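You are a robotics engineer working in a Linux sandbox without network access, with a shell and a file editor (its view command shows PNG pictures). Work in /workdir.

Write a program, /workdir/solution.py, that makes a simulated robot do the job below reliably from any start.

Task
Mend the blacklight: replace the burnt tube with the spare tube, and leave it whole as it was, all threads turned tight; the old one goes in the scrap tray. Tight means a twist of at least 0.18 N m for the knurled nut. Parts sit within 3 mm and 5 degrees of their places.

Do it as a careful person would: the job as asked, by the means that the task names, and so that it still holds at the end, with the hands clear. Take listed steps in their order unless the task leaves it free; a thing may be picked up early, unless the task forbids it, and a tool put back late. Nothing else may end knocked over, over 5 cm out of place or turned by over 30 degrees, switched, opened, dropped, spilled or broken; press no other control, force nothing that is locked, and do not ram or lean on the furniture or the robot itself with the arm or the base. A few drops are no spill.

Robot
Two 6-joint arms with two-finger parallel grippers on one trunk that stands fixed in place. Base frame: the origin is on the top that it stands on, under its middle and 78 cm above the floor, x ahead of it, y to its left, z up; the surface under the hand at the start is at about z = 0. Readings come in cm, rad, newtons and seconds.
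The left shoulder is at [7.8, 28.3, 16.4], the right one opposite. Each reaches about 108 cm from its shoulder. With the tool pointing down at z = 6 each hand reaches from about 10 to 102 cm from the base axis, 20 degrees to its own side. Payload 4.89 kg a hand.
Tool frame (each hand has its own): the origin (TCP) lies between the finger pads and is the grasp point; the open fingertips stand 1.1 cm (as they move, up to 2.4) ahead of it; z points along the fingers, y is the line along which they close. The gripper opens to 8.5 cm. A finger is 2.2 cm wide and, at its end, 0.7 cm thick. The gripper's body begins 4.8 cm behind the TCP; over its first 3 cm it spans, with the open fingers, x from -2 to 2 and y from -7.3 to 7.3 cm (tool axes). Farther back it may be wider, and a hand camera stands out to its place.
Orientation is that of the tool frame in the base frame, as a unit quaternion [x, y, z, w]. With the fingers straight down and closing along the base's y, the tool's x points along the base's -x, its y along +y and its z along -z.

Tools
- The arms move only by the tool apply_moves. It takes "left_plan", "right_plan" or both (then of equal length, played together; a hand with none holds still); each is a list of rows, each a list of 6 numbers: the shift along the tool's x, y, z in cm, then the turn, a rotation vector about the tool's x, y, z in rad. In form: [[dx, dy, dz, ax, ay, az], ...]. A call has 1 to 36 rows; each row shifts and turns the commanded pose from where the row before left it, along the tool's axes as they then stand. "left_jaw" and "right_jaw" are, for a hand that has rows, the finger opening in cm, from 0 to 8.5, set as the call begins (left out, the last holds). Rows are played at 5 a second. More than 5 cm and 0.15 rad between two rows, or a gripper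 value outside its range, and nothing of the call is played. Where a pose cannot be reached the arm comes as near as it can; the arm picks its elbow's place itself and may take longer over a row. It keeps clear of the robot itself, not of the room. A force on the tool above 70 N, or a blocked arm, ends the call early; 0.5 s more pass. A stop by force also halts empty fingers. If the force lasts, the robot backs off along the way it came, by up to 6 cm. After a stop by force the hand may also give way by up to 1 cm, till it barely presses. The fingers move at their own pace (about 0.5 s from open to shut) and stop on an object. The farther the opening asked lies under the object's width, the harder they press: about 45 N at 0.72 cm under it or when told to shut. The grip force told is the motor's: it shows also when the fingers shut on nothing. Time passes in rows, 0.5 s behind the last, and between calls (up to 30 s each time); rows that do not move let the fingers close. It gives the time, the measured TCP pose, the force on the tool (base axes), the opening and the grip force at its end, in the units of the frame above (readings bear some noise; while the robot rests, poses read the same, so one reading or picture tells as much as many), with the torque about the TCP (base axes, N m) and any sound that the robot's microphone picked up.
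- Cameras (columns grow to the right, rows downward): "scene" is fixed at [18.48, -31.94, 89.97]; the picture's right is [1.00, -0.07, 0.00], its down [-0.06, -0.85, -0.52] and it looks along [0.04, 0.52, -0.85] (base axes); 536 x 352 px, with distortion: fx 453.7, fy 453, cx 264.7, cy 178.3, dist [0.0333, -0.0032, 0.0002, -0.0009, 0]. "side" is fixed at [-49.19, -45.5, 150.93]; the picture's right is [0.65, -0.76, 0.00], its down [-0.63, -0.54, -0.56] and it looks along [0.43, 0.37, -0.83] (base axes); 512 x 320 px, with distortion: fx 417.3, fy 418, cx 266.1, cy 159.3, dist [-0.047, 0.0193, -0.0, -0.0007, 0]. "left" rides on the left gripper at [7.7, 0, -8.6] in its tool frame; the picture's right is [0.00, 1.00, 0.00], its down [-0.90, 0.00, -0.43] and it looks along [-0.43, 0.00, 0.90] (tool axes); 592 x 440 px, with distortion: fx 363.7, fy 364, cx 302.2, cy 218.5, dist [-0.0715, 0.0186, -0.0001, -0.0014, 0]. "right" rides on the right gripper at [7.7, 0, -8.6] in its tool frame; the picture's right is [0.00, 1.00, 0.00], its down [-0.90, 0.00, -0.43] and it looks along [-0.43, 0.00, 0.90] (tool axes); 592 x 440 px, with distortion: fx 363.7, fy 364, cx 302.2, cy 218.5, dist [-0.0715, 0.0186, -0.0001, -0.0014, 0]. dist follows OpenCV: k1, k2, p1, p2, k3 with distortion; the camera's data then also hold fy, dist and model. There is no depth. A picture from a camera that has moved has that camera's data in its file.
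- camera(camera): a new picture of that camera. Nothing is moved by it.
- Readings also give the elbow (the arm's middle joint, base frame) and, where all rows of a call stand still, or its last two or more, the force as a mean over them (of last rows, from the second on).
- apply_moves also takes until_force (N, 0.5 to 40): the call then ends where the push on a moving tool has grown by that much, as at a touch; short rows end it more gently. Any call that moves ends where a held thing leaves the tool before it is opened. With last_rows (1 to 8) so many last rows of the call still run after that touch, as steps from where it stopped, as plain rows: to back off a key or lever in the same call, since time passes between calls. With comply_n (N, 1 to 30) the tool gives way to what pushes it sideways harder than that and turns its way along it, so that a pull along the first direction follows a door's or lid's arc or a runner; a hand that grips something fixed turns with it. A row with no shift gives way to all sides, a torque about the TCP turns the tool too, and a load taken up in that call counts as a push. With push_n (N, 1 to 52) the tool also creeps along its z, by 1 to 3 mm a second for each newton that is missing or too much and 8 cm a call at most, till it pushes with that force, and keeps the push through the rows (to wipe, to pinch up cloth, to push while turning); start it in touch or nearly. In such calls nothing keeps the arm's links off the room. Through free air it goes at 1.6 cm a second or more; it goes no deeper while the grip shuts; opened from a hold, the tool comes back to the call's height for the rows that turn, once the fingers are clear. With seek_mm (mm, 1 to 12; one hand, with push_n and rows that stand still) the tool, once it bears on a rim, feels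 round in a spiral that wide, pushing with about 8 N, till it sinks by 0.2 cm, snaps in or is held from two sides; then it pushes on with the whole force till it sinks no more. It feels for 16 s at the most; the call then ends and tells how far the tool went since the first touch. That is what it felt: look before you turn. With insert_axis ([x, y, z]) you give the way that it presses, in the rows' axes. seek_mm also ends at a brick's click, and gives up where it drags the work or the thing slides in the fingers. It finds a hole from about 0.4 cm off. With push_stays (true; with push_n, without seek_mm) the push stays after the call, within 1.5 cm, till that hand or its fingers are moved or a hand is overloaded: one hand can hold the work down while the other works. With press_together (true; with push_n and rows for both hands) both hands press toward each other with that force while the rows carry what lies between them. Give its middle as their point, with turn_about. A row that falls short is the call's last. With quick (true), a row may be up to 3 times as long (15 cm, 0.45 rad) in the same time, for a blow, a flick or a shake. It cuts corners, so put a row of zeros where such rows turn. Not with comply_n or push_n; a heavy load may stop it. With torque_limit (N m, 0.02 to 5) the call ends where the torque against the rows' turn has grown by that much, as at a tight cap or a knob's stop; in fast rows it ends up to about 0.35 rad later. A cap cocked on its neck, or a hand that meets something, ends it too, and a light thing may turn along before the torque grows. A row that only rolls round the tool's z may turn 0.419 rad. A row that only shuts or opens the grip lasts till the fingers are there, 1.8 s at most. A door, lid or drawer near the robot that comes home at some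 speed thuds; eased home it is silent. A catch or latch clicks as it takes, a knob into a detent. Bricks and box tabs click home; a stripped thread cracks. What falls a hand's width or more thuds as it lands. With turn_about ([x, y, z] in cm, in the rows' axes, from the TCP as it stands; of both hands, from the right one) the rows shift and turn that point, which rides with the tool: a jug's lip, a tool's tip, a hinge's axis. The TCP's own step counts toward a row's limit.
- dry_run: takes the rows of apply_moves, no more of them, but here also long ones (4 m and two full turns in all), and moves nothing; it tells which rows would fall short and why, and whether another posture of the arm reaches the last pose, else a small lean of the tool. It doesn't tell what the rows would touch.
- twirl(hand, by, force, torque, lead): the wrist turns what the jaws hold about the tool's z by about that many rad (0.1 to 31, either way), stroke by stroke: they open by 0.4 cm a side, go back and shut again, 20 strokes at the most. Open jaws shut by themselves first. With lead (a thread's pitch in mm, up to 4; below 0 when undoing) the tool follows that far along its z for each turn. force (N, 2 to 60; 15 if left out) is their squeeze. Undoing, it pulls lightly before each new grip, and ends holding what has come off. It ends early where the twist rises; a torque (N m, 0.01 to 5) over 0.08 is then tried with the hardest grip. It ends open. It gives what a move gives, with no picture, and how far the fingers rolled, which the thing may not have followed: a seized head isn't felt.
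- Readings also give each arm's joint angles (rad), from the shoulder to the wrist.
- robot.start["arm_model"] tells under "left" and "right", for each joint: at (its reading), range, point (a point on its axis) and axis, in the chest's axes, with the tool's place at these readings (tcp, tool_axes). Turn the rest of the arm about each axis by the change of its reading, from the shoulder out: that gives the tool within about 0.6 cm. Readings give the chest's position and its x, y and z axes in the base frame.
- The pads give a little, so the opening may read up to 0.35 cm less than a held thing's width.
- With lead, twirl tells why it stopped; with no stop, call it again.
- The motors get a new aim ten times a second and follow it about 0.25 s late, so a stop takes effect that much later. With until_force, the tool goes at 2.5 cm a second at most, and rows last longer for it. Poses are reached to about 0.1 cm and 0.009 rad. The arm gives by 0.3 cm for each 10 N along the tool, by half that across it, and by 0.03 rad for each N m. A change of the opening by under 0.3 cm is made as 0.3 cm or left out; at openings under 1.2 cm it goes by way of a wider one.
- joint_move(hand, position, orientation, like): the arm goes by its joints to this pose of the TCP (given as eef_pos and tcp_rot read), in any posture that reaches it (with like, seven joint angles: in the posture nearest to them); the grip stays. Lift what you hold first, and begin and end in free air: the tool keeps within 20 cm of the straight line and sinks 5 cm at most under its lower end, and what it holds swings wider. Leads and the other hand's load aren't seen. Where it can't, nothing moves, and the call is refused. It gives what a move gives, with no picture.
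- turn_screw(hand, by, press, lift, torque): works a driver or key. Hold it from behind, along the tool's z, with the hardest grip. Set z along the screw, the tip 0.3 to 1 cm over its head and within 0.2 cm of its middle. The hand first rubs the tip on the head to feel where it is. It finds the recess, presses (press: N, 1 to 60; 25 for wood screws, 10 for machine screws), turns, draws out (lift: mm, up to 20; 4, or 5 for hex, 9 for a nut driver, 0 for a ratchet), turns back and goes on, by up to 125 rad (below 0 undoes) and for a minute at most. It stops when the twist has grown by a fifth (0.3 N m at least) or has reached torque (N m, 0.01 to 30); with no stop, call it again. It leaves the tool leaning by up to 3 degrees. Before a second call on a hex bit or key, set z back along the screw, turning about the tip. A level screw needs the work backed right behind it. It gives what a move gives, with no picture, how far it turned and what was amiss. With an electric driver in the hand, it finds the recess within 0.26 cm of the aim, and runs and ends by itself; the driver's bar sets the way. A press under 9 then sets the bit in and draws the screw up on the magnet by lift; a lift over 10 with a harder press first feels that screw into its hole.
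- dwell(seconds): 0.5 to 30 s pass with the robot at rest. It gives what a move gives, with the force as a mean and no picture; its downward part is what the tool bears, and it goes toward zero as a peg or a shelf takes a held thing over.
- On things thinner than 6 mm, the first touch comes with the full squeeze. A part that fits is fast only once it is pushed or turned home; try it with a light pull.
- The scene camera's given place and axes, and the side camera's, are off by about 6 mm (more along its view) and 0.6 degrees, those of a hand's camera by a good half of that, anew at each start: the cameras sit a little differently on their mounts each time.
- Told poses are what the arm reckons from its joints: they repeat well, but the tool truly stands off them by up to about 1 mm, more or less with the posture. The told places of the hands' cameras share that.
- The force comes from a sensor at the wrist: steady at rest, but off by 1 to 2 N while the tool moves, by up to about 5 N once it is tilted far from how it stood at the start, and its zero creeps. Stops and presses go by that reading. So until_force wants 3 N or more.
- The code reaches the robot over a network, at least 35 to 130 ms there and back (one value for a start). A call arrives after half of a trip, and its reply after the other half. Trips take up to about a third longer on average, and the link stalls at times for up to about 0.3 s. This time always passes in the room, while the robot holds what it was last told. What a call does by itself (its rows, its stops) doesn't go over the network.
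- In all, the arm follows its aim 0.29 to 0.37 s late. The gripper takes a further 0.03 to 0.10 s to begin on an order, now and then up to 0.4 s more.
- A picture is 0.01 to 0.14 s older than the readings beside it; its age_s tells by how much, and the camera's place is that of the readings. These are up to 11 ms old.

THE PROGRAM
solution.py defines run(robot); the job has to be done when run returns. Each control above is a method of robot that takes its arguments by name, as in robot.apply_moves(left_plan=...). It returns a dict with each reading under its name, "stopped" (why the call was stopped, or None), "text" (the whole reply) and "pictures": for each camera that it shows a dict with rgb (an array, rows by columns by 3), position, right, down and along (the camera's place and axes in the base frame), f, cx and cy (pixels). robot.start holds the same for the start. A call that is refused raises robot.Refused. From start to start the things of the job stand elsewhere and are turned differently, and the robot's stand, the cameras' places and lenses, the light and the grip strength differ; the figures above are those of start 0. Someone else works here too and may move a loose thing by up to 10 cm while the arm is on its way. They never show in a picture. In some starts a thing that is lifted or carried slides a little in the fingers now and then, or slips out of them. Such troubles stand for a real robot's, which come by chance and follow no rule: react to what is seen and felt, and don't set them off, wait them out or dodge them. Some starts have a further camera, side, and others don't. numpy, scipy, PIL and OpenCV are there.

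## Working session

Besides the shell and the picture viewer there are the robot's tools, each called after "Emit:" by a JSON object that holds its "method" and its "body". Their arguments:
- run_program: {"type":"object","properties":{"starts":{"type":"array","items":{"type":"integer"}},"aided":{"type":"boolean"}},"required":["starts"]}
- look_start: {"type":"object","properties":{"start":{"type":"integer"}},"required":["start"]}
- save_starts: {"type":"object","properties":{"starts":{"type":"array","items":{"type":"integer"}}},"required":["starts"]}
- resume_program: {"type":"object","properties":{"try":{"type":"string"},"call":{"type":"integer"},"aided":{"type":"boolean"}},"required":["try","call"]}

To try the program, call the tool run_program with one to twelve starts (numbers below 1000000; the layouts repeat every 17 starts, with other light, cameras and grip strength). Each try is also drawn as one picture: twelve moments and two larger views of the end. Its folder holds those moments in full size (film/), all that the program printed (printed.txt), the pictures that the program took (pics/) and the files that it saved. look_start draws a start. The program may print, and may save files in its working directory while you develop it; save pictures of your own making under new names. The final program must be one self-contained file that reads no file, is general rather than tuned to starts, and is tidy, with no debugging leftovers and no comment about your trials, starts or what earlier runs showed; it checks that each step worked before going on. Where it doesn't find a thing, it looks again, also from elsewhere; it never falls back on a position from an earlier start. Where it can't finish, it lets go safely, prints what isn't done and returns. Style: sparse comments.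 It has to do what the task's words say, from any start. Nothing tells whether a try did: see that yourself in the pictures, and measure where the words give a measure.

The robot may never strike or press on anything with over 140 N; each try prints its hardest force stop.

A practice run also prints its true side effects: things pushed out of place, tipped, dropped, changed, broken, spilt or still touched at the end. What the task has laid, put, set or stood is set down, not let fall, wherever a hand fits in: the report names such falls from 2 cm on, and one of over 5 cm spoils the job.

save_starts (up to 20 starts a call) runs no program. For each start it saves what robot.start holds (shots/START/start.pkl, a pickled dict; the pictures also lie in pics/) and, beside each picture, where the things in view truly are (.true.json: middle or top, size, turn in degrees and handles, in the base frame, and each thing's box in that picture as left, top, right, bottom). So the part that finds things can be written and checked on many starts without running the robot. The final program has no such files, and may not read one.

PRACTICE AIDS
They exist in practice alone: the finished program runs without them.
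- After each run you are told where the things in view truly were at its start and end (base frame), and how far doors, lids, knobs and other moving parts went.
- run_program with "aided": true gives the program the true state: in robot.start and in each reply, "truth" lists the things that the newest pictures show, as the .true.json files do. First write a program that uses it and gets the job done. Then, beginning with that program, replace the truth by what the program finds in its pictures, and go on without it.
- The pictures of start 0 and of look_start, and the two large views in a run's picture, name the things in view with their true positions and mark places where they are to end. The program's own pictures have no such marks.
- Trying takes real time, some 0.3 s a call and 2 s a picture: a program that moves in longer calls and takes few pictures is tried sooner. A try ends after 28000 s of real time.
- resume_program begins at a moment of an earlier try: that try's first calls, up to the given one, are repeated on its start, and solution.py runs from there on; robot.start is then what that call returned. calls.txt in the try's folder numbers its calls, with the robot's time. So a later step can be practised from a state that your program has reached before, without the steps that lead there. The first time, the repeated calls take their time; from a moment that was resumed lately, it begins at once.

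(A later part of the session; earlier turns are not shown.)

```bash
cd /workdir && ls && wc -l src/*.py && cat build.py
```

```text
__pycache__
build.py
cl.sh
ds.py
e1.py
e2.py
e3.py
ed.py
es.py
lg
lv.py
m1.py
mont.py
mounts.pkl
nl.sh
nuts17.pkl
pics
pv.py
pz.py
runs
shots
showtruth.py
sl.py
solution.py
src
src_015
src_016
src_019
src_020
src_022
src_023
start0
t1.py
t10.py
t11.py
t12.py
t13.py
t14.py
t15.py
t16.py
t17.py
t18.py
t19.py
t2.py
t20.py
t21.py
t22.py
t23.py
t24.py
t25.py
t26.py
t27.py
t28.py
t29.py
t3.py
t30.py
t31.py
t32.py
t33.py
t34.py
t35.py
t36.py
t37.py
t38.py
t39.py
t4.py
t40.py
t41.py
t42.py
t43.py
t44.py
t45.py
t46.py
t47.py
t48.py
t49.py
t5.py
t50.py
t51.py
t6.py
t7.py
t8.py
t9.py
v
vh.py
xlib.py
   277 src/a_motion.py
   199 src/aided.py
   127 src/b_view.py
   211 src/c_shapes.py
   163 src/d_match.py
   344 src/e_bench.py
    32 src/exp1.py
   484 src/f_hands.py
   354 src/g_job.py
   125 src/h_dev.py
  2316 total
import sys,re
dev='dev' in sys.argv
files=['a_motion','b_view','c_shapes','d_match','e_bench','f_hands','g_job']+(['h_dev'] if dev else [])
s=''.join(open(f'/workdir/src/{f}.py').read().rstrip('\n')+'\n' for f in files)
if dev: s+='\nFUZZ, FUZZ_SEED = %s, %d\n'%next(((dict(zip(('plate','nut','tube'),map(float,a[5:].split(',')[:3]))),int(a.split(',')[3])) for a in sys.argv if a.startswith('fuzz=')),(None,0))
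if dev: s+='STOP = %d\n'%next((int(a[5:]) for a in sys.argv if a.startswith('stop=')),0)
if not dev: s=''.join(l for l in s.splitlines(True) if not l.rstrip().endswith('# DEV'))
compile(s,'solution.py','exec')
open('/workdir/solution.py','w').write(s); print(len(s.splitlines()),'lines')
```

```bash
cd /workdir && cat src/a_motion.py src/b_view.py
```

```text
"""Replaces the blacklight's burnt tube: nuts and plates off, tubes swapped, plates and nuts on, nuts tight.

Things are found by fitting their shapes to the hand cameras' pictures. Lengths are in cm; poses are 4x4 matrices.
"""
from collections import namedtuple
from itertools import chain, islice, product

import cv2
import numpy as np
from scipy.ndimage import map_coordinates, maximum_filter
from scipy.spatial import cKDTree
from scipy.spatial.transform import Rotation

PI = np.pi
UP = np.array([0.0, 0.0, 1.0])


class Trouble(Exception):
    """A step of the job could not be done."""


# ---------------------------------------------------------------- geometry

def wrap(angle):
    return (angle + PI) % (2 * PI) - PI


def turn(vector):
    return Rotation.from_rotvec(vector).as_matrix()


def rotvec(matrix):
    return Rotation.from_matrix(matrix).as_rotvec()


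def norm(vector):
    return float(np.linalg.norm(vector))


def ray(yaw):
    return np.array([np.cos(yaw), np.sin(yaw), 0.0])


def frame(position=(0, 0, 0), axes=np.eye(3)):
    pose = np.eye(4)
    pose[:3, :3], pose[:3, 3] = axes, position
    return pose


def flat(x, y, z, yaw):
    return frame([x, y, z], turn([0, 0, yaw]))


def down(x, y, z, yaw):
    """Tool pose with the fingers down and the camera on the side that yaw points to."""
    return frame([x, y, z], turn([0, 0, yaw]) @ np.diag([1.0, -1.0, -1.0]))


def yaw_of(pose):
    return float(np.arctan2(pose[1, 0], pose[0, 0]))


def shifted(pose, shift):
    return frame(pose[:3, 3] + shift, pose[:3, :3])


def at_height(pose, z):
    return shifted(pose, UP * (z - pose[2, 3]))


def carry(pose, points):
    return np.asarray(points, float) @ pose[:3, :3].T + pose[:3, 3]


def inverse(pose):
    return np.linalg.inv(pose)


def fingertip(opening):
    """How far the fingertips stand ahead of the TCP."""
    return float(np.sqrt(5.7 ** 2 - (opening / 2 - 0.5) ** 2) - 3.22)


# ---------------------------------------------------------------- arms

ROW_CM, ROW_RAD, ROLL_RAD, ROLL_MAX = 4.8, 0.145, 0.416, 2.9
UPPER_ARM, FOREARM, WRIST_LINK, TOOL_LENGTH, SIDE_OFFSET = 42.5, 39.2, 10.0, 24.2, 13.4
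POSE_NOISE = np.diag(np.repeat([0.03, 0.004], 3) ** 2)


def row_between(a, b):
    step = inverse(a) @ b
    return [float(v) for v in (*step[:3, 3], *rotvec(step[:3, :3]))]


class Arm:
    """Moves one arm through poses of the base frame; aim is the pose last commanded."""

    def __init__(self, robot, name):
        self.robot, self.name = robot, name
        self.side = 1 if name == "right" else -1
        axis = robot.start["arm_model"][name]["point"][0]
        self.base = np.add(robot.start["chest position"], axis)
        self.reply = robot.start
        self.aim, self.doubt = self.pose, POSE_NOISE

    def reading(self, key):
        return self.reply[f"{self.name}_{key}"]

    @property
    def pose(self):
        return frame(self.reading("eef_pos"), Rotation.from_quat(self.reading("tcp_rot")).as_matrix())

    @property
    def opening(self):
        return self.reading("opening")

    @property
    def force(self):
        return np.array(self.reply.get(f"{self.name}_mean force", self.reading("contact_force")))

    def heard(self, sound):
        return any(line.startswith("heard") and sound in line for line in self.reply["text"].split("\n"))

    def wrist(self, pose):
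        """For a tool pose: the arm's heading, the wrist's link, and the joint before it as seen from the shoulder."""
        wrist = pose[:3, 3] - TOOL_LENGTH * pose[:3, 2] - self.base
        radius = max(np.hypot(wrist[0], wrist[1]), SIDE_OFFSET)
        heading = np.arctan2(wrist[1], wrist[0]) - self.side * np.arcsin(SIDE_OFFSET / radius)
        link = np.cross(pose[:3, 2], ray(heading + PI / 2))
        link /= norm(link)
        return heading, link, wrist - WRIST_LINK * link

    def posture(self, pose):
        """Base joint, wrist roll, and the span from shoulder to wrist, for a tool pose."""
        heading, link, inner = self.wrist(pose)
        roll = np.arctan2(-pose[:3, 0] @ np.cross(pose[:3, 2], link), -pose[:3, 0] @ link)
        return self.side * wrap(heading), self.side * roll, np.hypot(inner @ ray(heading), inner[2]), inner @ ray(heading)

    def wrist_points(self, pose):
        """Points round the wrist's three joints."""
        heading, link, inner = self.wrist(pose)
        joints = inner + [WRIST_LINK * link, 0 * link, -self.side * SIDE_OFFSET * ray(heading + PI / 2)]
        return (self.base + joints[:, None] + 7 * np.vstack([np.eye(3), -np.eye(3)])).reshape(-1, 3)

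    def within_reach(self, pose):
        _, roll, span, ahead = self.posture(pose)
        return abs(roll) < ROLL_MAX + 0.06 and 16.5 < span < UPPER_ARM + FOREARM - 2.5 and ahead > 5

    def line(self, a, b, step):
        """Poses from a to b, turning the way round that the wrist allows."""
        (base_a, roll_a, *_), (base_b, roll_b, *_) = self.posture(a), self.posture(b)
        swing = wrap(yaw_of(b) - yaw_of(a))
        needed = self.side * (wrap(base_b - base_a) - (roll_b - roll_a))
        swing += 2 * PI * round((needed - swing) / (2 * PI))
        lean = rotvec((turn(UP * swing) @ a[:3, :3]).T @ b[:3, :3])
        shift = b[:3, 3] - a[:3, 3]
        count = int(max(1, np.ceil(norm(shift) / step), np.ceil(norm(lean) / ROW_RAD)))
        poses = []
        if abs(swing) + norm(lean) > count * ROW_RAD:
            if a[2, 2] < -0.9999 and norm(lean) < 0.02:
                rest = swing - np.sign(swing) * count * (ROW_RAD - norm(lean) / count)
                rolls = int(np.ceil(abs(rest) / ROLL_RAD))
                poses = [a @ frame(axes=turn(-UP * rest * i / rolls)) for i in range(1, rolls + 1)]
                a, swing = poses[-1], swing - rest
                lean = rotvec((turn(UP * swing) @ a[:3, :3]).T @ b[:3, :3])
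            else:
                count = int(np.ceil((abs(swing) + norm(lean)) / ROW_RAD))
        for t in np.arange(1, count + 1) / count:
            poses.append(frame(a[:3, 3] + t * shift, turn(UP * swing * t) @ a[:3, :3] @ turn(lean * t)))
        return poses

    def path(self, waypoints, step=ROW_CM):
        poses = [self.aim]
        for goal in waypoints:
            poses += self.line(poses[-1], goal, step)
        return poses[1:]

    def play(self, poses, jaw=None, **options):
        """Plays the poses as rows; False if the call ended before the last one."""
        for first in range(0, len(poses), 36):
            part = [self.aim] + poses[first:first + 36]
            rows = [np.round(row_between(a, b), 6).tolist() for a, b in zip(part, part[1:])]
            call = {f"{self.name}_plan": rows, **options}
            if jaw is not None:
                call[f"{self.name}_jaw"] = float(np.clip(jaw, 0, 8.5))
            self.reply = self.robot.apply_moves(**call)
            self.aim, pose = part[-1], self.pose
            miss = row_between(self.aim, pose)
            if self.reply["stopped"] or "out of reach" in self.reply["text"] or norm(miss[:3]) > 0.8:
                self.aim, self.doubt = self.nearest_on(part, pose), 9 * POSE_NOISE
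                return False
            self.correct_aim(inverse(part[-1]) @ part[0], miss)
        return True

    def correct_aim(self, back, miss):
        """A Kalman filter for the commanded pose, which the robot does not tell. back undoes the last move."""
        axes = back[:3, :3]
        carried = np.block([[axes, np.cross(back[:3, 3], axes.T).T], [0 * axes, axes]])
        self.doubt = carried @ self.doubt @ carried.T + 0.01 * POSE_NOISE
        if norm(self.force) < 2.5:
            gain = self.doubt @ np.linalg.inv(self.doubt + POSE_NOISE)
            change, self.doubt = gain @ miss, self.doubt - gain @ self.doubt
            self.aim = self.aim @ frame(change[:3], turn(change[3:]))

    @staticmethod
    def nearest_on(poses, pose):
        """Where the commanded pose lies after a call that ended early."""
        weight = np.array([1, 1, 1, 5, 5, 5])
        best, gap = pose, 0.35
        for a, b in zip(poses, poses[1:]):
            row, got = np.array(row_between(a, b)), np.array(row_between(a, pose))
            t = np.clip((row * weight) @ (got * weight) / max(norm(row * weight) ** 2, 1e-9), 0, 1)
            if norm((got - t * row) * weight) < gap:
                best, gap = a @ frame(t * row[:3], turn(t * row[3:])), norm((got - t * row) * weight)
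        return best

    def go(self, *waypoints, jaw=None, step=ROW_CM, settle=1, **options):
        return self.play(self.path(waypoints, step) + [waypoints[-1]] * settle, jaw, **options)

    def touch(self, goal, force=4.0, step=0.4):
        """A slow move that ends at a touch; True if it touched."""
        return not self.play(self.path([goal], step), until_force=force)

    def grip(self, opening):
        self.play([self.aim], opening)

    def can_go(self, *waypoints):
        if not all(self.within_reach(pose) for pose in waypoints):
            return False
        poses = [self.aim] + self.path(waypoints)
        keep = np.unique(np.linspace(0, len(poses) - 1, min(len(poses), 37)).round().astype(int))
        rows = [row_between(poses[i], poses[j]) for i, j in zip(keep, keep[1:])]
        verdict = self.robot.dry_run(**{f"{self.name}_plan": rows})["text"]
        log_dry(self, waypoints, len(rows), verdict)  # DEV
        return "fall short" not in verdict

    def around_base(self, base, reach, z, roll):
        heading = self.side * base
        x, y, _ = self.base + reach * ray(heading) + SIDE_OFFSET * ray(heading + self.side * PI / 2)
        return down(x, y, z, PI + heading - self.side * roll)

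    def polar(self, pose):
        base, roll, _, ahead = self.posture(pose)
        return np.array([base, ahead + WRIST_LINK, pose[2, 3], roll])

    def swing(self, *goals):
        """Moves with the fingers down along arcs round the arm's own base."""
        start, poses = self.polar(self.aim), [self.aim]
        for goal in goals:
            count = 1 + int(norm(np.subtract(goal, start) * [8, 0.25, 0.25, 3]))
            for t in np.arange(1, count + 1) / count:
                poses += self.line(poses[-1], self.around_base(*(start + t * (goal - start))), ROW_CM)
            start = np.array(goal, float)
        return self.play(poses[1:])

    def park(self):
        """Folds the arm high up with its shoulder turned away from the work."""
        if self.aim[2, 3] < 36:
            self.go(at_height(self.aim, 36), settle=0)
        base, _, _, roll = self.polar(self.aim)
        self.swing(np.array([base, 22, 60, roll]), np.array([2.36, 22, 60, np.clip(roll + 2.36 - base, -2, 2.5)]))

    def come_to(self, pose):
        """From far or from the parking place to a pose high over the work."""
        if self.aim[2, 3] < 36:
            self.go(at_height(self.aim, 36), settle=0)
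        now, goal = self.polar(self.aim), self.polar(pose)
        if now[0] > 2:
            self.swing(np.array([goal[0], 22, 60, goal[3]]), goal)
        return self.go(pose)

    def stroke(self, angle, advance=0.0, jaw=None, rate=ROLL_RAD, **options):
        """Rolls about the tool's z, after the fingers have reached jaw."""
        count = int(np.ceil(abs(angle) / rate))
        poses = [self.aim @ frame(UP * advance * t, turn(UP * angle * t)) for t in np.arange(count + 1) / count]
        return self.play(poses if jaw is not None else poses[1:], jaw, **options)


# ---------------------------------------------------------------- pictures

def box(x, y, z):
    """A box as its low and high corner; each side is a half width or a range."""
    return np.array([side if np.ndim(side) else (-side, side) for side in (x, y, z)], float).T


def corners(solid):
    return np.array([[solid[i, 0], solid[j, 1], solid[k, 2]] for i in (0, 1) for j in (0, 1) for k in (0, 1)])


def fingers(opening):
    """Boxes round the fingers, their links and the gripper's body, in the tool frame."""
    tip, gap = fingertip(opening), opening / 2
    solids = [box(2.2, 6.0, (-6.0, -4.8))]
    for side in (-1, 1):
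        solids.append(box(1.15, sorted([side * gap, side * (gap + 0.8)]), (tip - 3.9, tip)))
        solids.append(box(1.0, sorted([side * gap, side * (gap + 1.5)]), (tip - 4.5, tip - 0.8)))
        solids.append(box(1.7, sorted([side * (gap - 0.3), side * (gap + 3.4)]), (-5.5, tip - 3.9)))
    return solids


class View:
    """One picture with its camera, its edges and its colours."""

    def __init__(self, picture, mount):
        axes = Rotation.from_matrix(np.column_stack([picture[k] for k in ("right", "down", "along")]))
        self.told = frame(picture["position"], axes.as_matrix())
        self.camera = self.told @ mount
        self.focal = np.array([picture["f"], picture.get("fy", picture["f"])])
        self.centre = np.array([picture["cx"], picture["cy"]])
        self.lens = picture.get("dist", np.zeros(5))
        self.rgb = cv2.GaussianBlur(np.asarray(picture["rgb"], np.float32), (0, 0), 0.9)
        self.clear = np.zeros(self.rgb.shape[:2], np.uint8)
        self.clear[3:-3, 3:-3] = 1
        self.fields = {}
        self.find_edges()
        self.find_colours()

    def find_edges(self):
        level = np.log(self.rgb + 14)
        gx, gy = (cv2.Sobel(level, cv2.CV_32F, *order, scale=0.125) for order in ((1, 0), (0, 1)))
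        slope = np.sqrt((gx * gx + gy * gy).mean(2))
        angle = 0.5 * np.arctan2(2 * (gx * gy).sum(2), (gx * gx - gy * gy).sum(2))
        noise = float(np.median(slope))
        floor = 0.006 + 1.5 * noise * np.sqrt(140 / (self.rgb.mean(2) + 14))
        rows, columns = np.nonzero((slope > floor) & (self.clear > 0))
        spot, angle, peak = np.column_stack([columns, rows]), angle[rows, columns], slope[rows, columns]
        normal = np.column_stack([np.cos(angle), np.sin(angle)])
        before, after = (self.sample(slope, spot + side * normal) for side in (-1, 1))
        ridge = (peak > before) & (peak >= after)
        offset = 0.5 * (before - after)[ridge] / (before - 2 * peak + after)[ridge]
        self.edges = spot[ridge] + offset[:, None] * normal[ridge]
        self.slants = np.exp(2j * angle[ridge])
        self.strengths = np.clip(peak / floor[rows, columns] - 0.8, 0, 1)[ridge]
        self.tree = cKDTree(self.key(self.edges, self.slants))
        self.smooth = slope < floor + 0.025

    def find_colours(self):
        grey = np.median(self.rgb[:260][self.rgb[:260].mean(2) > np.percentile(self.rgb[:260].mean(2), 55)], 0)
        r, g, b = np.moveaxis(np.log((self.rgb + 8) / (grey + 8)), 2, 0)
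        light = (r + g + b) / 3
        stripes = cv2.morphologyEx(light, cv2.MORPH_TOPHAT, cv2.getStructuringElement(cv2.MORPH_ELLIPSE, (23, 23)))

        def over(value, level, width):
            return np.clip((value - level) / width + 0.5, 0, 1)

        plain = 1 - over(np.maximum(abs(r - g), abs(b - g)), 0.22, 0.15)
        self.colours = {
            "yellow": over(g - b + 0.2 * over(self.rgb[..., 0], 240, 20), 0.38, 0.2) * (1 - over(r - g, 0.68, 0.2)),
            "red": over(r - g, 0.45, 0.2) * (1 - over(g - b, 0.3, 0.2)) * over(r - b, 0.3, 0.2),
            "purple": over(b - g, 0.3, 0.2) * over(b - r, 0.05, 0.1),
            "dark": plain * (1 - over(light, -0.6, 0.3)),
            "pale": plain * over(light, -0.75, 0.3),
            "bare": plain * self.smooth,
            "white": plain * over(light, -0.2, 0.2),
            "stripe": plain * over(light, -0.3, 0.2) * over(stripes, 0.14, 0.16),
        }
        self.colours["glass"] = np.maximum(self.colours["purple"], over(light, 0.2, 0.2))  # or its glare

    @staticmethod
    def key(pixels, slants):
        return np.column_stack([pixels, 3.5 * slants.real, 3.5 * slants.imag])

    @staticmethod
    def sample(image, pixels):
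        return map_coordinates(image, [pixels[..., 1], pixels[..., 0]], order=1)

    def pick(self, image, pixels):
        """The nearest pixels' values; the rim of every such image is empty."""
        height, width = image.shape
        return image[np.clip(pixels[..., 1] + 0.5, 0, height - 1).astype(int),
                     np.clip(pixels[..., 0] + 0.5, 0, width - 1).astype(int)]

    def project(self, points):
        local = (points - self.camera[:3, 3]) @ self.camera[:3, :3]
        depth = np.maximum(local[..., 2], 0.5)
        x, y = np.clip(local[..., 0] / depth, -1.5, 1.5), np.clip(local[..., 1] / depth, -1.5, 1.5)
        k1, k2, p1, p2, _ = self.lens
        r2 = x * x + y * y
        gain = 1 + r2 * (k1 + k2 * r2)
        u = x * gain + 2 * p1 * x * y + p2 * (r2 + 2 * x * x)
        v = y * gain + 2 * p2 * x * y + p1 * (r2 + 2 * y * y)
        return np.stack([u, v], -1) * self.focal + self.centre

    def hide(self, pose, solids):
        """Leaves out what these boxes cover."""
        for solid in solids:
            hull = cv2.convexHull(self.project(carry(pose, corners(solid))).round().astype(np.int32))
            cv2.fillConvexPoly(self.clear, hull, 0)
            cv2.polylines(self.clear, [hull], True, 0, 5)
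        self.fields = {}

    def field(self, blur):
        """For each pixel, the slant of the edges near it, as a complex number no larger than 1."""
        if blur not in self.fields:
            image = np.zeros((*self.clear.shape, 2), np.float32)
            column, row = self.edges.round().astype(int).T
            spacing = np.sqrt(2 / (1 + abs(self.slants.real)))
            value = self.slants * self.strengths / np.sqrt(spacing) * self.clear[row, column]
            image[row, column] = np.column_stack([value.real, value.imag])
            image = cv2.GaussianBlur(image, (0, 0), blur) * (2.5 * blur)
            slants = image[..., 0] + 1j * image[..., 1]
            self.fields[blur] = (slants / np.maximum(abs(slants), 1) * self.clear).astype(np.complex64)
        return self.fields[blur]
```

```bash
cd /workdir && cat src/c_shapes.py src/d_match.py
```

```text
# ---------------------------------------------------------------- the things of the job

def in_sight(solids, points, eye):
    """Which of these points none of the boxes hides from the eye."""
    shown = np.ones(len(points), bool)
    for low, high in solids:
        with np.errstate(divide="ignore", invalid="ignore"):
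            a, b = (low + 0.04 - points) / (eye - points), (high - 0.04 - points) / (eye - points)
        shown &= np.maximum(np.minimum(a, b).max(1), 0) >= np.maximum(a, b).min(1)
    return shown


class Shape:
    """A thing's edges as points, its colours as spots, and the boxes that hide them. x is its length.

    bulk is what the fingers keep clear of; least is the share of edges and colour that a true fit has.
    """

    def __init__(self, name, length, width, height, least=(0.52, 0.75)):
        self.name, self.size, self.least = name, np.array([length, width, height]), least
        self.width, self.height, self.top = width, height, height / 2
        self.edges, self.solids, self.spots = np.zeros((0, 10)), [], {}
        self.bulk, self.yaws = self.solids, np.arange(0, PI, PI / 60)

    def add(self, points, tangents, facing=0.0, radius=0.0):
        """An edge with a radius is a cylinder's outline; one with a facing shows from that side only."""
        rows = np.zeros((len(points), 10))
        rows[:, :3], rows[:, 3:6], rows[:, 6:9], rows[:, 9] = points, tangents, facing, radius
        self.edges = np.vstack([self.edges, rows])

    def line(self, a, b, radius=0.0):
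        step = np.subtract(b, a)
        count = int(2 + 4 * np.sqrt(norm(step)))
        self.add(a + np.outer((np.arange(count) + 0.5) / count, step), step / norm(step), radius=radius)

    def rod(self, a, b, radius):
        self.line(a, b, radius)
        self.line(a, b, -radius)

    def ring(self, centre, radius, axis=UP, outer=False):
        first = np.roll(axis, 1)
        angles = np.linspace(0, 2 * PI, int(10 + 14 * radius), endpoint=False)[:, None]
        out = np.cos(angles) * first + np.sin(angles) * np.cross(axis, first)
        self.add(centre + radius * out, np.cross(axis, out), out if outer else 0.0)

    def rectangle(self, x, y, z):
        for side in (-1, 1):
            self.line((-x, side * y, z), (x, side * y, z))
            self.line((side * x, -y, z), (side * x, y, z))

    def paint(self, colour, xs, ys, z):
        spots = [(x, y, z) for x in {*xs, *np.negative(xs)} for y in {*ys, *np.negative(ys)}]
        self.spots[colour] = np.array([*self.spots.get(colour, []), *spots], float)

    def include(self, part, centre, with_edges):
        if with_edges:
            self.edges = np.vstack([self.edges, part.edges + [*centre, *[0] * 7]])
        self.solids += [solid + centre for solid in part.solids]
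        for colour, spots in part.spots.items():
            self.spots[colour] = np.array([*self.spots.get(colour, []), *(spots + centre)])

    def outline(self, eye):
        """Points and tangents of the edges that show from the eye, given in the thing's frame."""
        points, tangents, facing, radius = np.split(self.edges, [3, 6, 9], axis=1)
        aside = np.cross(tangents, eye - points)
        points = points + radius * aside / (np.linalg.norm(aside, axis=1, keepdims=True) + 1e-9)
        shown = ((facing * (eye - points)).sum(1) >= 0) & in_sight(self.solids, points, eye)
        return points[shown], tangents[shown]


def frame_shape(name, length, width, height, window, rail, colour):
    shape = Shape(name, length, width, height)
    shape.window, (end, half, top) = window, shape.size / 2
    for z in (top, -top):
        shape.rectangle(end, half, z)
    for side in (-1, 1):
        shape.line((side * window, -half, top), (side * window, half, top))
        shape.line((-window, side * (half - rail), top), (window, side * (half - rail), top))
        shape.solids.append(box(sorted([side * window, side * end]), half, top))
        shape.solids.append(box(end, sorted([side * half, side * (half - rail)]), top))
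    shape.paint(colour, (8.1, 9.6), (half - 1.2, half - 0.5), top)
    shape.paint(colour, (1.5, 4.5), (half - rail / 2,), top)
    return shape


def plate_shape(name, *figures):
    shape = frame_shape(name, 2 * PLATE_END, *figures)
    for side in (-1, 1):
        shape.ring((side * STUD_X, 0, shape.top), 0.41)
    return shape


def tube_shape(name, colour, ends):
    shape = Shape(name, 14.6, 1.6, 1.6, least=(0.45, 0.52))
    shape.top, shape.bulk = 0.0, [box(7.3, 0.8, 0.8)]
    shape.rod((-6.8, 0, 0), (0, 0, 0), 0.8)
    shape.rod((0, 0, 0), (6.8, 0, 0), 0.8)
    for side in (-1, 1):
        shape.rod((side * 6.85, 0, 0), (side * 7.3, 0, 0), 0.23)
        shape.line((side * 7.3, -0.15, 0.15), (side * 7.3, 0.15, 0.15))
        for x in (5.6, 6.8):
            shape.ring((side * x, 0, 0), 0.8, ray(0), outer=True)
    shape.solids.append(box(6.8, 0.55, 0.55))
    shape.paint("yellow", (7.0, 7.15), (0,), 0.1)
    shape.paint(colour, (0.7, 2.1, 3.5), (0,), 0.55)
    shape.paint(ends, (4.5, 5.0), (0,), 0.55)
    return shape


def distant_tube_shape():
    shape = Shape("spare tube", 14.6, 1.6, 1.6, least=(0.45, 0.87))
    shape.top = 0.0
    shape.rod((-5.6, 0, 0), (0, 0, 0), 0.78)
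    shape.rod((0, 0, 0), (5.6, 0, 0), 0.78)
    shape.paint("stripe", (0.5, 1.5, 2.5, 3.5, 4.5, 5.3), (0, 0.3), 0.4)
    return shape


def nut_shape(quarters):
    """The nut, tipped by quarter turns: one lays it on its rim with its head towards x, two bring its collar up."""
    axes = turn([0, quarters * PI / 2, 0]).round()
    shape = Shape("knurled nut", *abs(axes) @ [2.6, 2.6, 1.6], least=(0.48, 0.7))
    for z, radius in ((0.79, 1.23), (-0.52, 1.23), (-0.79, 0.91), (0.8, 0.3), (-0.8, 0.41)):
        shape.ring((0, 0, z), radius)
    shape.rod((0, 0, -0.45), (0, 0, 0.7), 1.27)
    for angle in (-0.45, -0.15, 0.15, 0.45) if quarters == 1 else ():
        shape.line(UP * 0.6 - 1.3 * ray(angle), UP * -0.3 - 1.3 * ray(angle))
    shape.edges[:, :9] = (shape.edges[:, :9].reshape(-1, 3) @ axes.T).reshape(-1, 9)
    for angle, (radius, z) in product((0.3, PI / 4, 1.27), ((1.27, (-0.5, 0.78)), (0.91, (-0.78, 0)))):
        shape.solids.append(np.sort(box(*radius * ray(angle)[:2], z) @ axes.T, 0))
    shape.bulk, shape.yaws = [box(*np.minimum(shape.size / 2, 1.2))], [0.0]
    if quarters == 1:
        shape.paint("yellow", (0.3,), (0.15, 0.35), 1.25)
        shape.paint("yellow", (0.8,), (0.4, 0.6), 0.4)
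        shape.top, shape.yaws = 0.0, np.arange(8) * PI / 4
    else:
        reach = 0.5 if quarters else 0.7
        shape.paint("yellow", (0.3, reach), (reach,), 0.8)
    return shape


def leaflet_shape():
    """The leaflet that leans back behind the work; its lower row of pictures is what shows."""
    shape = Shape("leaflet", 42.0, 19.3, 26.5, least=(0.52, 0.35))
    slope = np.radians(62)

    def on_sheet(x, up):
        return np.array([x, up * np.cos(slope) - shape.width / 2, up * np.sin(slope)])

    for left, right, up in ((-21, 21, 0.1), (-20.2, 20.2, 0.85), (10.6, 19.7, 4.9), (10.6, 19.7, 8.9)):
        shape.line(on_sheet(left, up), on_sheet(right, up))
    for x, low, high in (*((10.1 * k, 0.85, 12) for k in range(-2, 3)), (10.6, 4.9, 8.9), (19.7, 4.9, 8.9)):
        shape.line(on_sheet(x, low), on_sheet(x, high))
    shape.spots["purple"] = np.array([on_sheet(*spot) for spot in ((3.5, 7.2), (7.6, 6.0), (14, 6.8), (16, 6.8))])
    shape.spots["dark"] = np.array([on_sheet(x, up) for x in (12, 15, 18) for up in (5.2, 8.6)])
    levels = (0, 1, 2, 3, 4.5, 6, 8, 10, 13, 16, 20, 26.5)
    shape.bulk = [box(21, (low / np.tan(slope) - shape.width / 2, shape.width / 2), (0, high))
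                  for low, high in zip(levels, levels[1:])]
    return shape


def tray_shape():
    shape = Shape("scrap tray", 21.0, 10.0, 2.6, least=(0.35, 0.7))
    shape.rectangle(10.5, 5.0, 1.3)
    shape.rectangle(10.1, 4.6, 1.3)
    for side in (-1, 1):
        shape.solids.append(box(sorted([side * 10.1, side * 10.5]), 5.0, 1.3))
        shape.solids.append(box(10.5, sorted([side * 4.6, side * 5.0]), 1.3))
    shape.solids.append(box(10.5, 5.0, (-1.3, TRAY_FLOOR - 1.3)))
    shape.paint("red", (1, 3, 5, 7, 9.3), (1.8, 3.8), 1.3)
    return shape


def foot_shape():
    """The lamp's foot plate alone, whatever lies on the lamp. Its origin is on the table."""
    shape = Shape("blacklight", 23.6, 9.6, 7.7, least=(0.5, 0.4))
    for z in (0.1, BASE_TOP):
        shape.rectangle(11.78, 4.78, z)
    shape.solids.append(box(11.8, 4.8, (0, BASE_TOP)))
    shape.solids += [box(end * STUD_X + np.array([-0.3, 0.3]), 0.3, (0, STUD_TOP)) for end in (-1, 1)]
    shape.paint("dark", (2, 6, 11), (4.0,), BASE_TOP)
    shape.top = BASE_TOP
    return shape


def lamp_shape(plates=(), nuts=(), loose_edges=False):
    """The lamp with these plates on it and nuts at these ends."""
    shape = foot_shape()
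    for part in (HOUSING, *plates):
        shape.include(part, UP * (shape.top + part.top), loose_edges or not plates)
        shape.top += part.height
    for end in nuts:
        shape.include(NUT, np.array([end * STUD_X, 0, shape.top + NUT.top]), loose_edges)
    return shape


PLATE_END, STUD_X, STUD_TOP, BASE_TOP, HOUSING_TOP, TUBE_Z, TRAY_FLOOR = 10.2, 9.0, 7.7, 0.8, 4.6, 3.2, 0.4
HOUSING = frame_shape("housing", 20.72, 5.78, HOUSING_TOP - BASE_TOP, 7.78, 0.38, "purple")
GUARD = plate_shape("tube guard", 5.6, 0.8, 7.6, 0.6, "yellow")
GUARD.solids += [box((x - 0.15, x + 0.15), 2.2, 0.15) for x in range(-6, 7, 2)]
PANE = plate_shape("filter pane", 5.0, 0.9, 7.2, 0.6, "dark")
PANE.paint("glass", (1, 3.5, 6), (0.9,), 0.2)
PANE.solids.append(box(7.2, 2.0, 0.15))
BEZEL = plate_shape("lamp bezel", 4.4, 0.8, 6.8, 0.7, "pale")
PLATES = (GUARD, PANE, BEZEL)
BURNT, SPARE = TUBES = tube_shape("burnt tube", "pale", "dark"), tube_shape("spare tube", "white", "white")
NUT, TIPPED_NUT, UPTURNED_NUT = NUTS = tuple(map(nut_shape, range(3)))
DISTANT_SPARE, TRAY, LEAFLET, FOOT = distant_tube_shape(), tray_shape(), leaflet_shape(), foot_shape()
FOOT.solids.append(box(10.4, 2.9, (BASE_TOP, 7.1)))


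# ---------------------------------------------------------------- matching shapes to pictures

Match = namedtuple("Match", "shape pose edges colour shown score good")
RANDOM = np.random.default_rng(0)


def moved(pose, steps):
    """The pose after steps of six numbers (shift, turn) in its own axes."""
    steps = np.asarray(steps, float)
    change = np.tile(np.eye(4), (*steps.shape[:-1], 1, 1))
    change[..., :3, :3], change[..., :3, 3] = turn(steps[..., 3:]), steps[..., :3]
    return pose @ change


def draw(view, poses, points, tangents=None):
    """Pixels of a thing's points at these poses, and the edges' normals there as complex numbers."""
    axes = np.swapaxes(poses[..., :3, :3], -1, -2)
    placed = points @ axes + poses[..., None, :3, 3]
    pixels = view.project(placed)
    if tangents is None:
        return pixels
    along = view.project(placed + 0.05 * tangents @ axes) - pixels
    normals = along[..., 1] - 1j * along[..., 0]
    return pixels, normals / (abs(normals) + 1e-9)


def eye_in(view, pose):
    return carry(inverse(pose), view.camera[:3, 3])


def colour_fit(view, shape, poses, eye):
    shares = []
    for colour, spots in shape.spots.items():
        pixels = draw(view, poses, spots[in_sight(shape.solids, spots, eye)])
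        clear = view.pick(view.clear, pixels)
        shares.append(((view.pick(view.colours[colour], pixels) * clear).sum(-1) + 0.25) / (clear.sum(-1) + 0.5))
    return np.mean(shares, 0)


def rate(view, shape, poses, blur):
    """How well each of many nearby poses suits the picture."""
    eye = eye_in(view, poses[0])
    points, tangents = shape.outline(eye)
    thin = 1 + int(len(points) * blur / 400)
    pixels, normals = draw(view, poses, points[::thin], tangents[::thin])
    agree = (view.pick(view.field(blur), pixels) * np.conj(normals * normals)).real
    shown = view.pick(view.clear, pixels).mean(-1)
    merit = agree.mean(-1) + shown * (0.5 * colour_fit(view, shape, poses, eye) - 0.45)
    return merit / max(shown.max(), 0.2)


def pair_edges(view, shape, pose, reach):
    """The shape's points that have an edge of like slant within reach, with that edge."""
    points, tangents = shape.outline(eye_in(view, pose))
    pixels, normals = draw(view, pose, points, tangents)
    clear = view.pick(view.clear, pixels) > 0
    gap, index = view.tree.query(view.key(pixels, normals * normals), distance_upper_bound=reach + 1.2)
    found = clear & np.isfinite(gap)
    return points[found], view.edges[index[found]], normals[found], clear


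def misses(view, pose, points, edges, normals):
    offsets = draw(view, pose, points) - edges
    return offsets[:, 0] * normals.real + offsets[:, 1] * normals.imag


def solve(residuals, steps, spread):
    """Robust least squares for steps that are expected within spread; a spread of 0 holds one."""
    free = np.flatnonzero(spread)
    for _ in range(3):
        now = residuals(steps)
        slopes = np.column_stack([(residuals(steps + 1e-4 * np.eye(len(steps))[i]) - now) / 1e-4 for i in free])
        weighted = slopes.T * 0.3 / (1 + (now / 0.8) ** 2)
        pull = 1 / np.square(spread)[free]
        steps = steps.copy()
        steps[free] -= np.linalg.solve(weighted @ slopes + np.diag(pull), weighted @ now + pull * steps[free])
    return steps


def judge(view, shape, pose):
    *pairs, clear = pair_edges(view, shape, pose, 1.0)
    edges = np.exp(-0.5 * (misses(view, pose, *pairs) / 1.1) ** 2).sum() / max(clear.sum(), 15)
    colour = float(colour_fit(view, shape, pose, eye_in(view, pose)))
    shown = float(clear.mean()) if len(clear) else 0.0
    good = edges > shape.least[0] and colour > shape.least[1]
    if shape is PANE and abs(pose[2, 2]) < 0.6:  # on edge, its glass hardly shows a colour
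        good = good or edges > 0.62 and colour > 0.45
    return Match(shape, pose, edges, colour, shown, shown * (edges + 0.5 * colour - 0.5), good and shown > 0.12)


def settle(view, shape, pose, spread, steps=np.zeros(6)):
    """Draws the shape onto the nearest edges."""
    for reach in (2.0, 1.3, 1.0):
        pairs = pair_edges(view, shape, moved(pose, steps), reach)[:3]
        steps = solve(lambda trial: misses(view, moved(pose, trial), *pairs), steps, spread)
    return judge(view, shape, moved(pose, steps))


def locate(view, shape, pose, spread, tries=1200):
    """The best fit of the shape near a pose; spread is the doubt along and about its own axes."""
    spread = np.asarray(spread, float)
    best, scatter = np.zeros((1, 6)), spread
    for blur, keep in ((4.0, 30), (2.5, 16), (1.5, 8), (1.0, 8)):
        steps = np.vstack([best, best[RANDOM.integers(len(best), size=tries)]])
        steps[len(best):] += RANDOM.normal(size=(tries, 6)) * scatter * RANDOM.uniform(0.2, 1.2, (tries, 1))
        rating = rate(view, shape, moved(pose, steps), blur) - 0.004 * ((steps / (spread + 1e-9)) ** 2).sum(1)
        best, scatter, tries = steps[np.argsort(-rating)[:keep]], 0.4 * scatter, max(500, tries // 2)
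    fits = [settle(view, shape, pose, spread, steps) for steps in (np.zeros(6), *best[::3])]
    return max(fits, key=lambda fit: fit.score)


def scan(view, shape, z, centre, reach, count=4, cell=0.3):
    """Likely level poses of the shape with its origin at height z, from a top view of the picture."""
    half = int((reach + shape.size[0] / 2) / cell)
    ticks = np.arange(-half, half + 1) * cell
    grid = np.stack(np.meshgrid(centre[0] + ticks, centre[1] + ticks, [z + shape.top], indexing="ij"), -1)[:, :, 0]
    pixels = view.project(grid)
    slants, clear = view.pick(view.field(2.0), pixels), view.pick(view.clear, pixels)
    normals = np.sqrt(slants)
    dx, dy = (normals.real * step[..., 0] + normals.imag * step[..., 1] for step in np.gradient(pixels, axis=(0, 1)))
    slants = abs(slants) * np.exp(2j * np.arctan2(dy, dx))
    points, tangents = shape.outline(UP * 1e3)
    level = (abs(points[:, 2] - shape.top) < 0.85) & (abs(tangents[:, 2]) < 0.6)
    points, headings = points[level], np.arctan2(tangents[level, 1], tangents[level, 0])
    layers = [slants.real, slants.imag] + [view.pick(view.colours[c], pixels) * clear for c in shape.spots]
    span = int(norm(shape.size[:2]) / 2 / cell) + 2

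    def response(layer, spots, weights, yaw):
        kernel = np.zeros((2 * span + 1,) * 2, np.float32)
        np.add.at(kernel, tuple((spots @ turn(UP * yaw).T / cell + span).round().astype(int).T[:2]), weights)
        return cv2.filter2D(np.float32(layer), -1, kernel / len(spots), borderType=cv2.BORDER_CONSTANT)

    scores = []
    for yaw in shape.yaws:
        wanted = -np.exp(2j * (headings + yaw))
        scores.append(response(layers[0], points, wanted.real, yaw) + response(layers[1], points, wanted.imag, yaw))
        for layer, spots in zip(layers[2:], shape.spots.values()):
            scores[-1] += response(layer, spots, 0.5 / len(shape.spots), yaw)
    best, which = np.max(scores, 0), np.argmax(scores, 0)
    best[np.linalg.norm(grid[..., :2] - centre[:2], axis=2) > reach] = 0
    peaks = np.argwhere((best == maximum_filter(best, 7)) & (best > 0.25))
    peaks = sorted(map(tuple, peaks), key=lambda peak: -best[peak])[:count]
    return [flat(*grid[peak][:2], z, shape.yaws[which[peak]]) for peak in peaks]


def calibrate(views, shape, pose, mount):
    """The camera's true seat on the hand and the shape's true pose, from views from several sides."""
    def seen_at(view, steps):
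        return view.camera @ inverse(moved(view.told @ mount, steps[:6])) @ moved(pose, steps[6:])

    spread = np.array([0.45, 0.45, 0.6, 0.007, 0.007, 0.007, 1, 1, 0, 0, 0, 0.05])
    starts = [locate(view, shape, pose, [0.5, 0.5, 0.3, 0.004, 0.004, 0.015]).pose for view in views]
    steps = np.zeros(12)
    for reach in (1.0, 2.0, 1.3, 1.0):
        pairs = [pair_edges(view, shape, start, reach)[:3] for view, start in zip(views, starts)]
        for _ in range(2):
            steps = solve(lambda trial: np.concatenate(
                [misses(view, seen_at(view, trial), *pair) for view, pair in zip(views, pairs)]), steps, spread)
        starts = [seen_at(view, steps) for view in views]
    worst = min(judge(view, shape, start).edges for view, start in zip(views, starts))
    return moved(mount, steps[:6]), moved(pose, steps[6:]), worst
```

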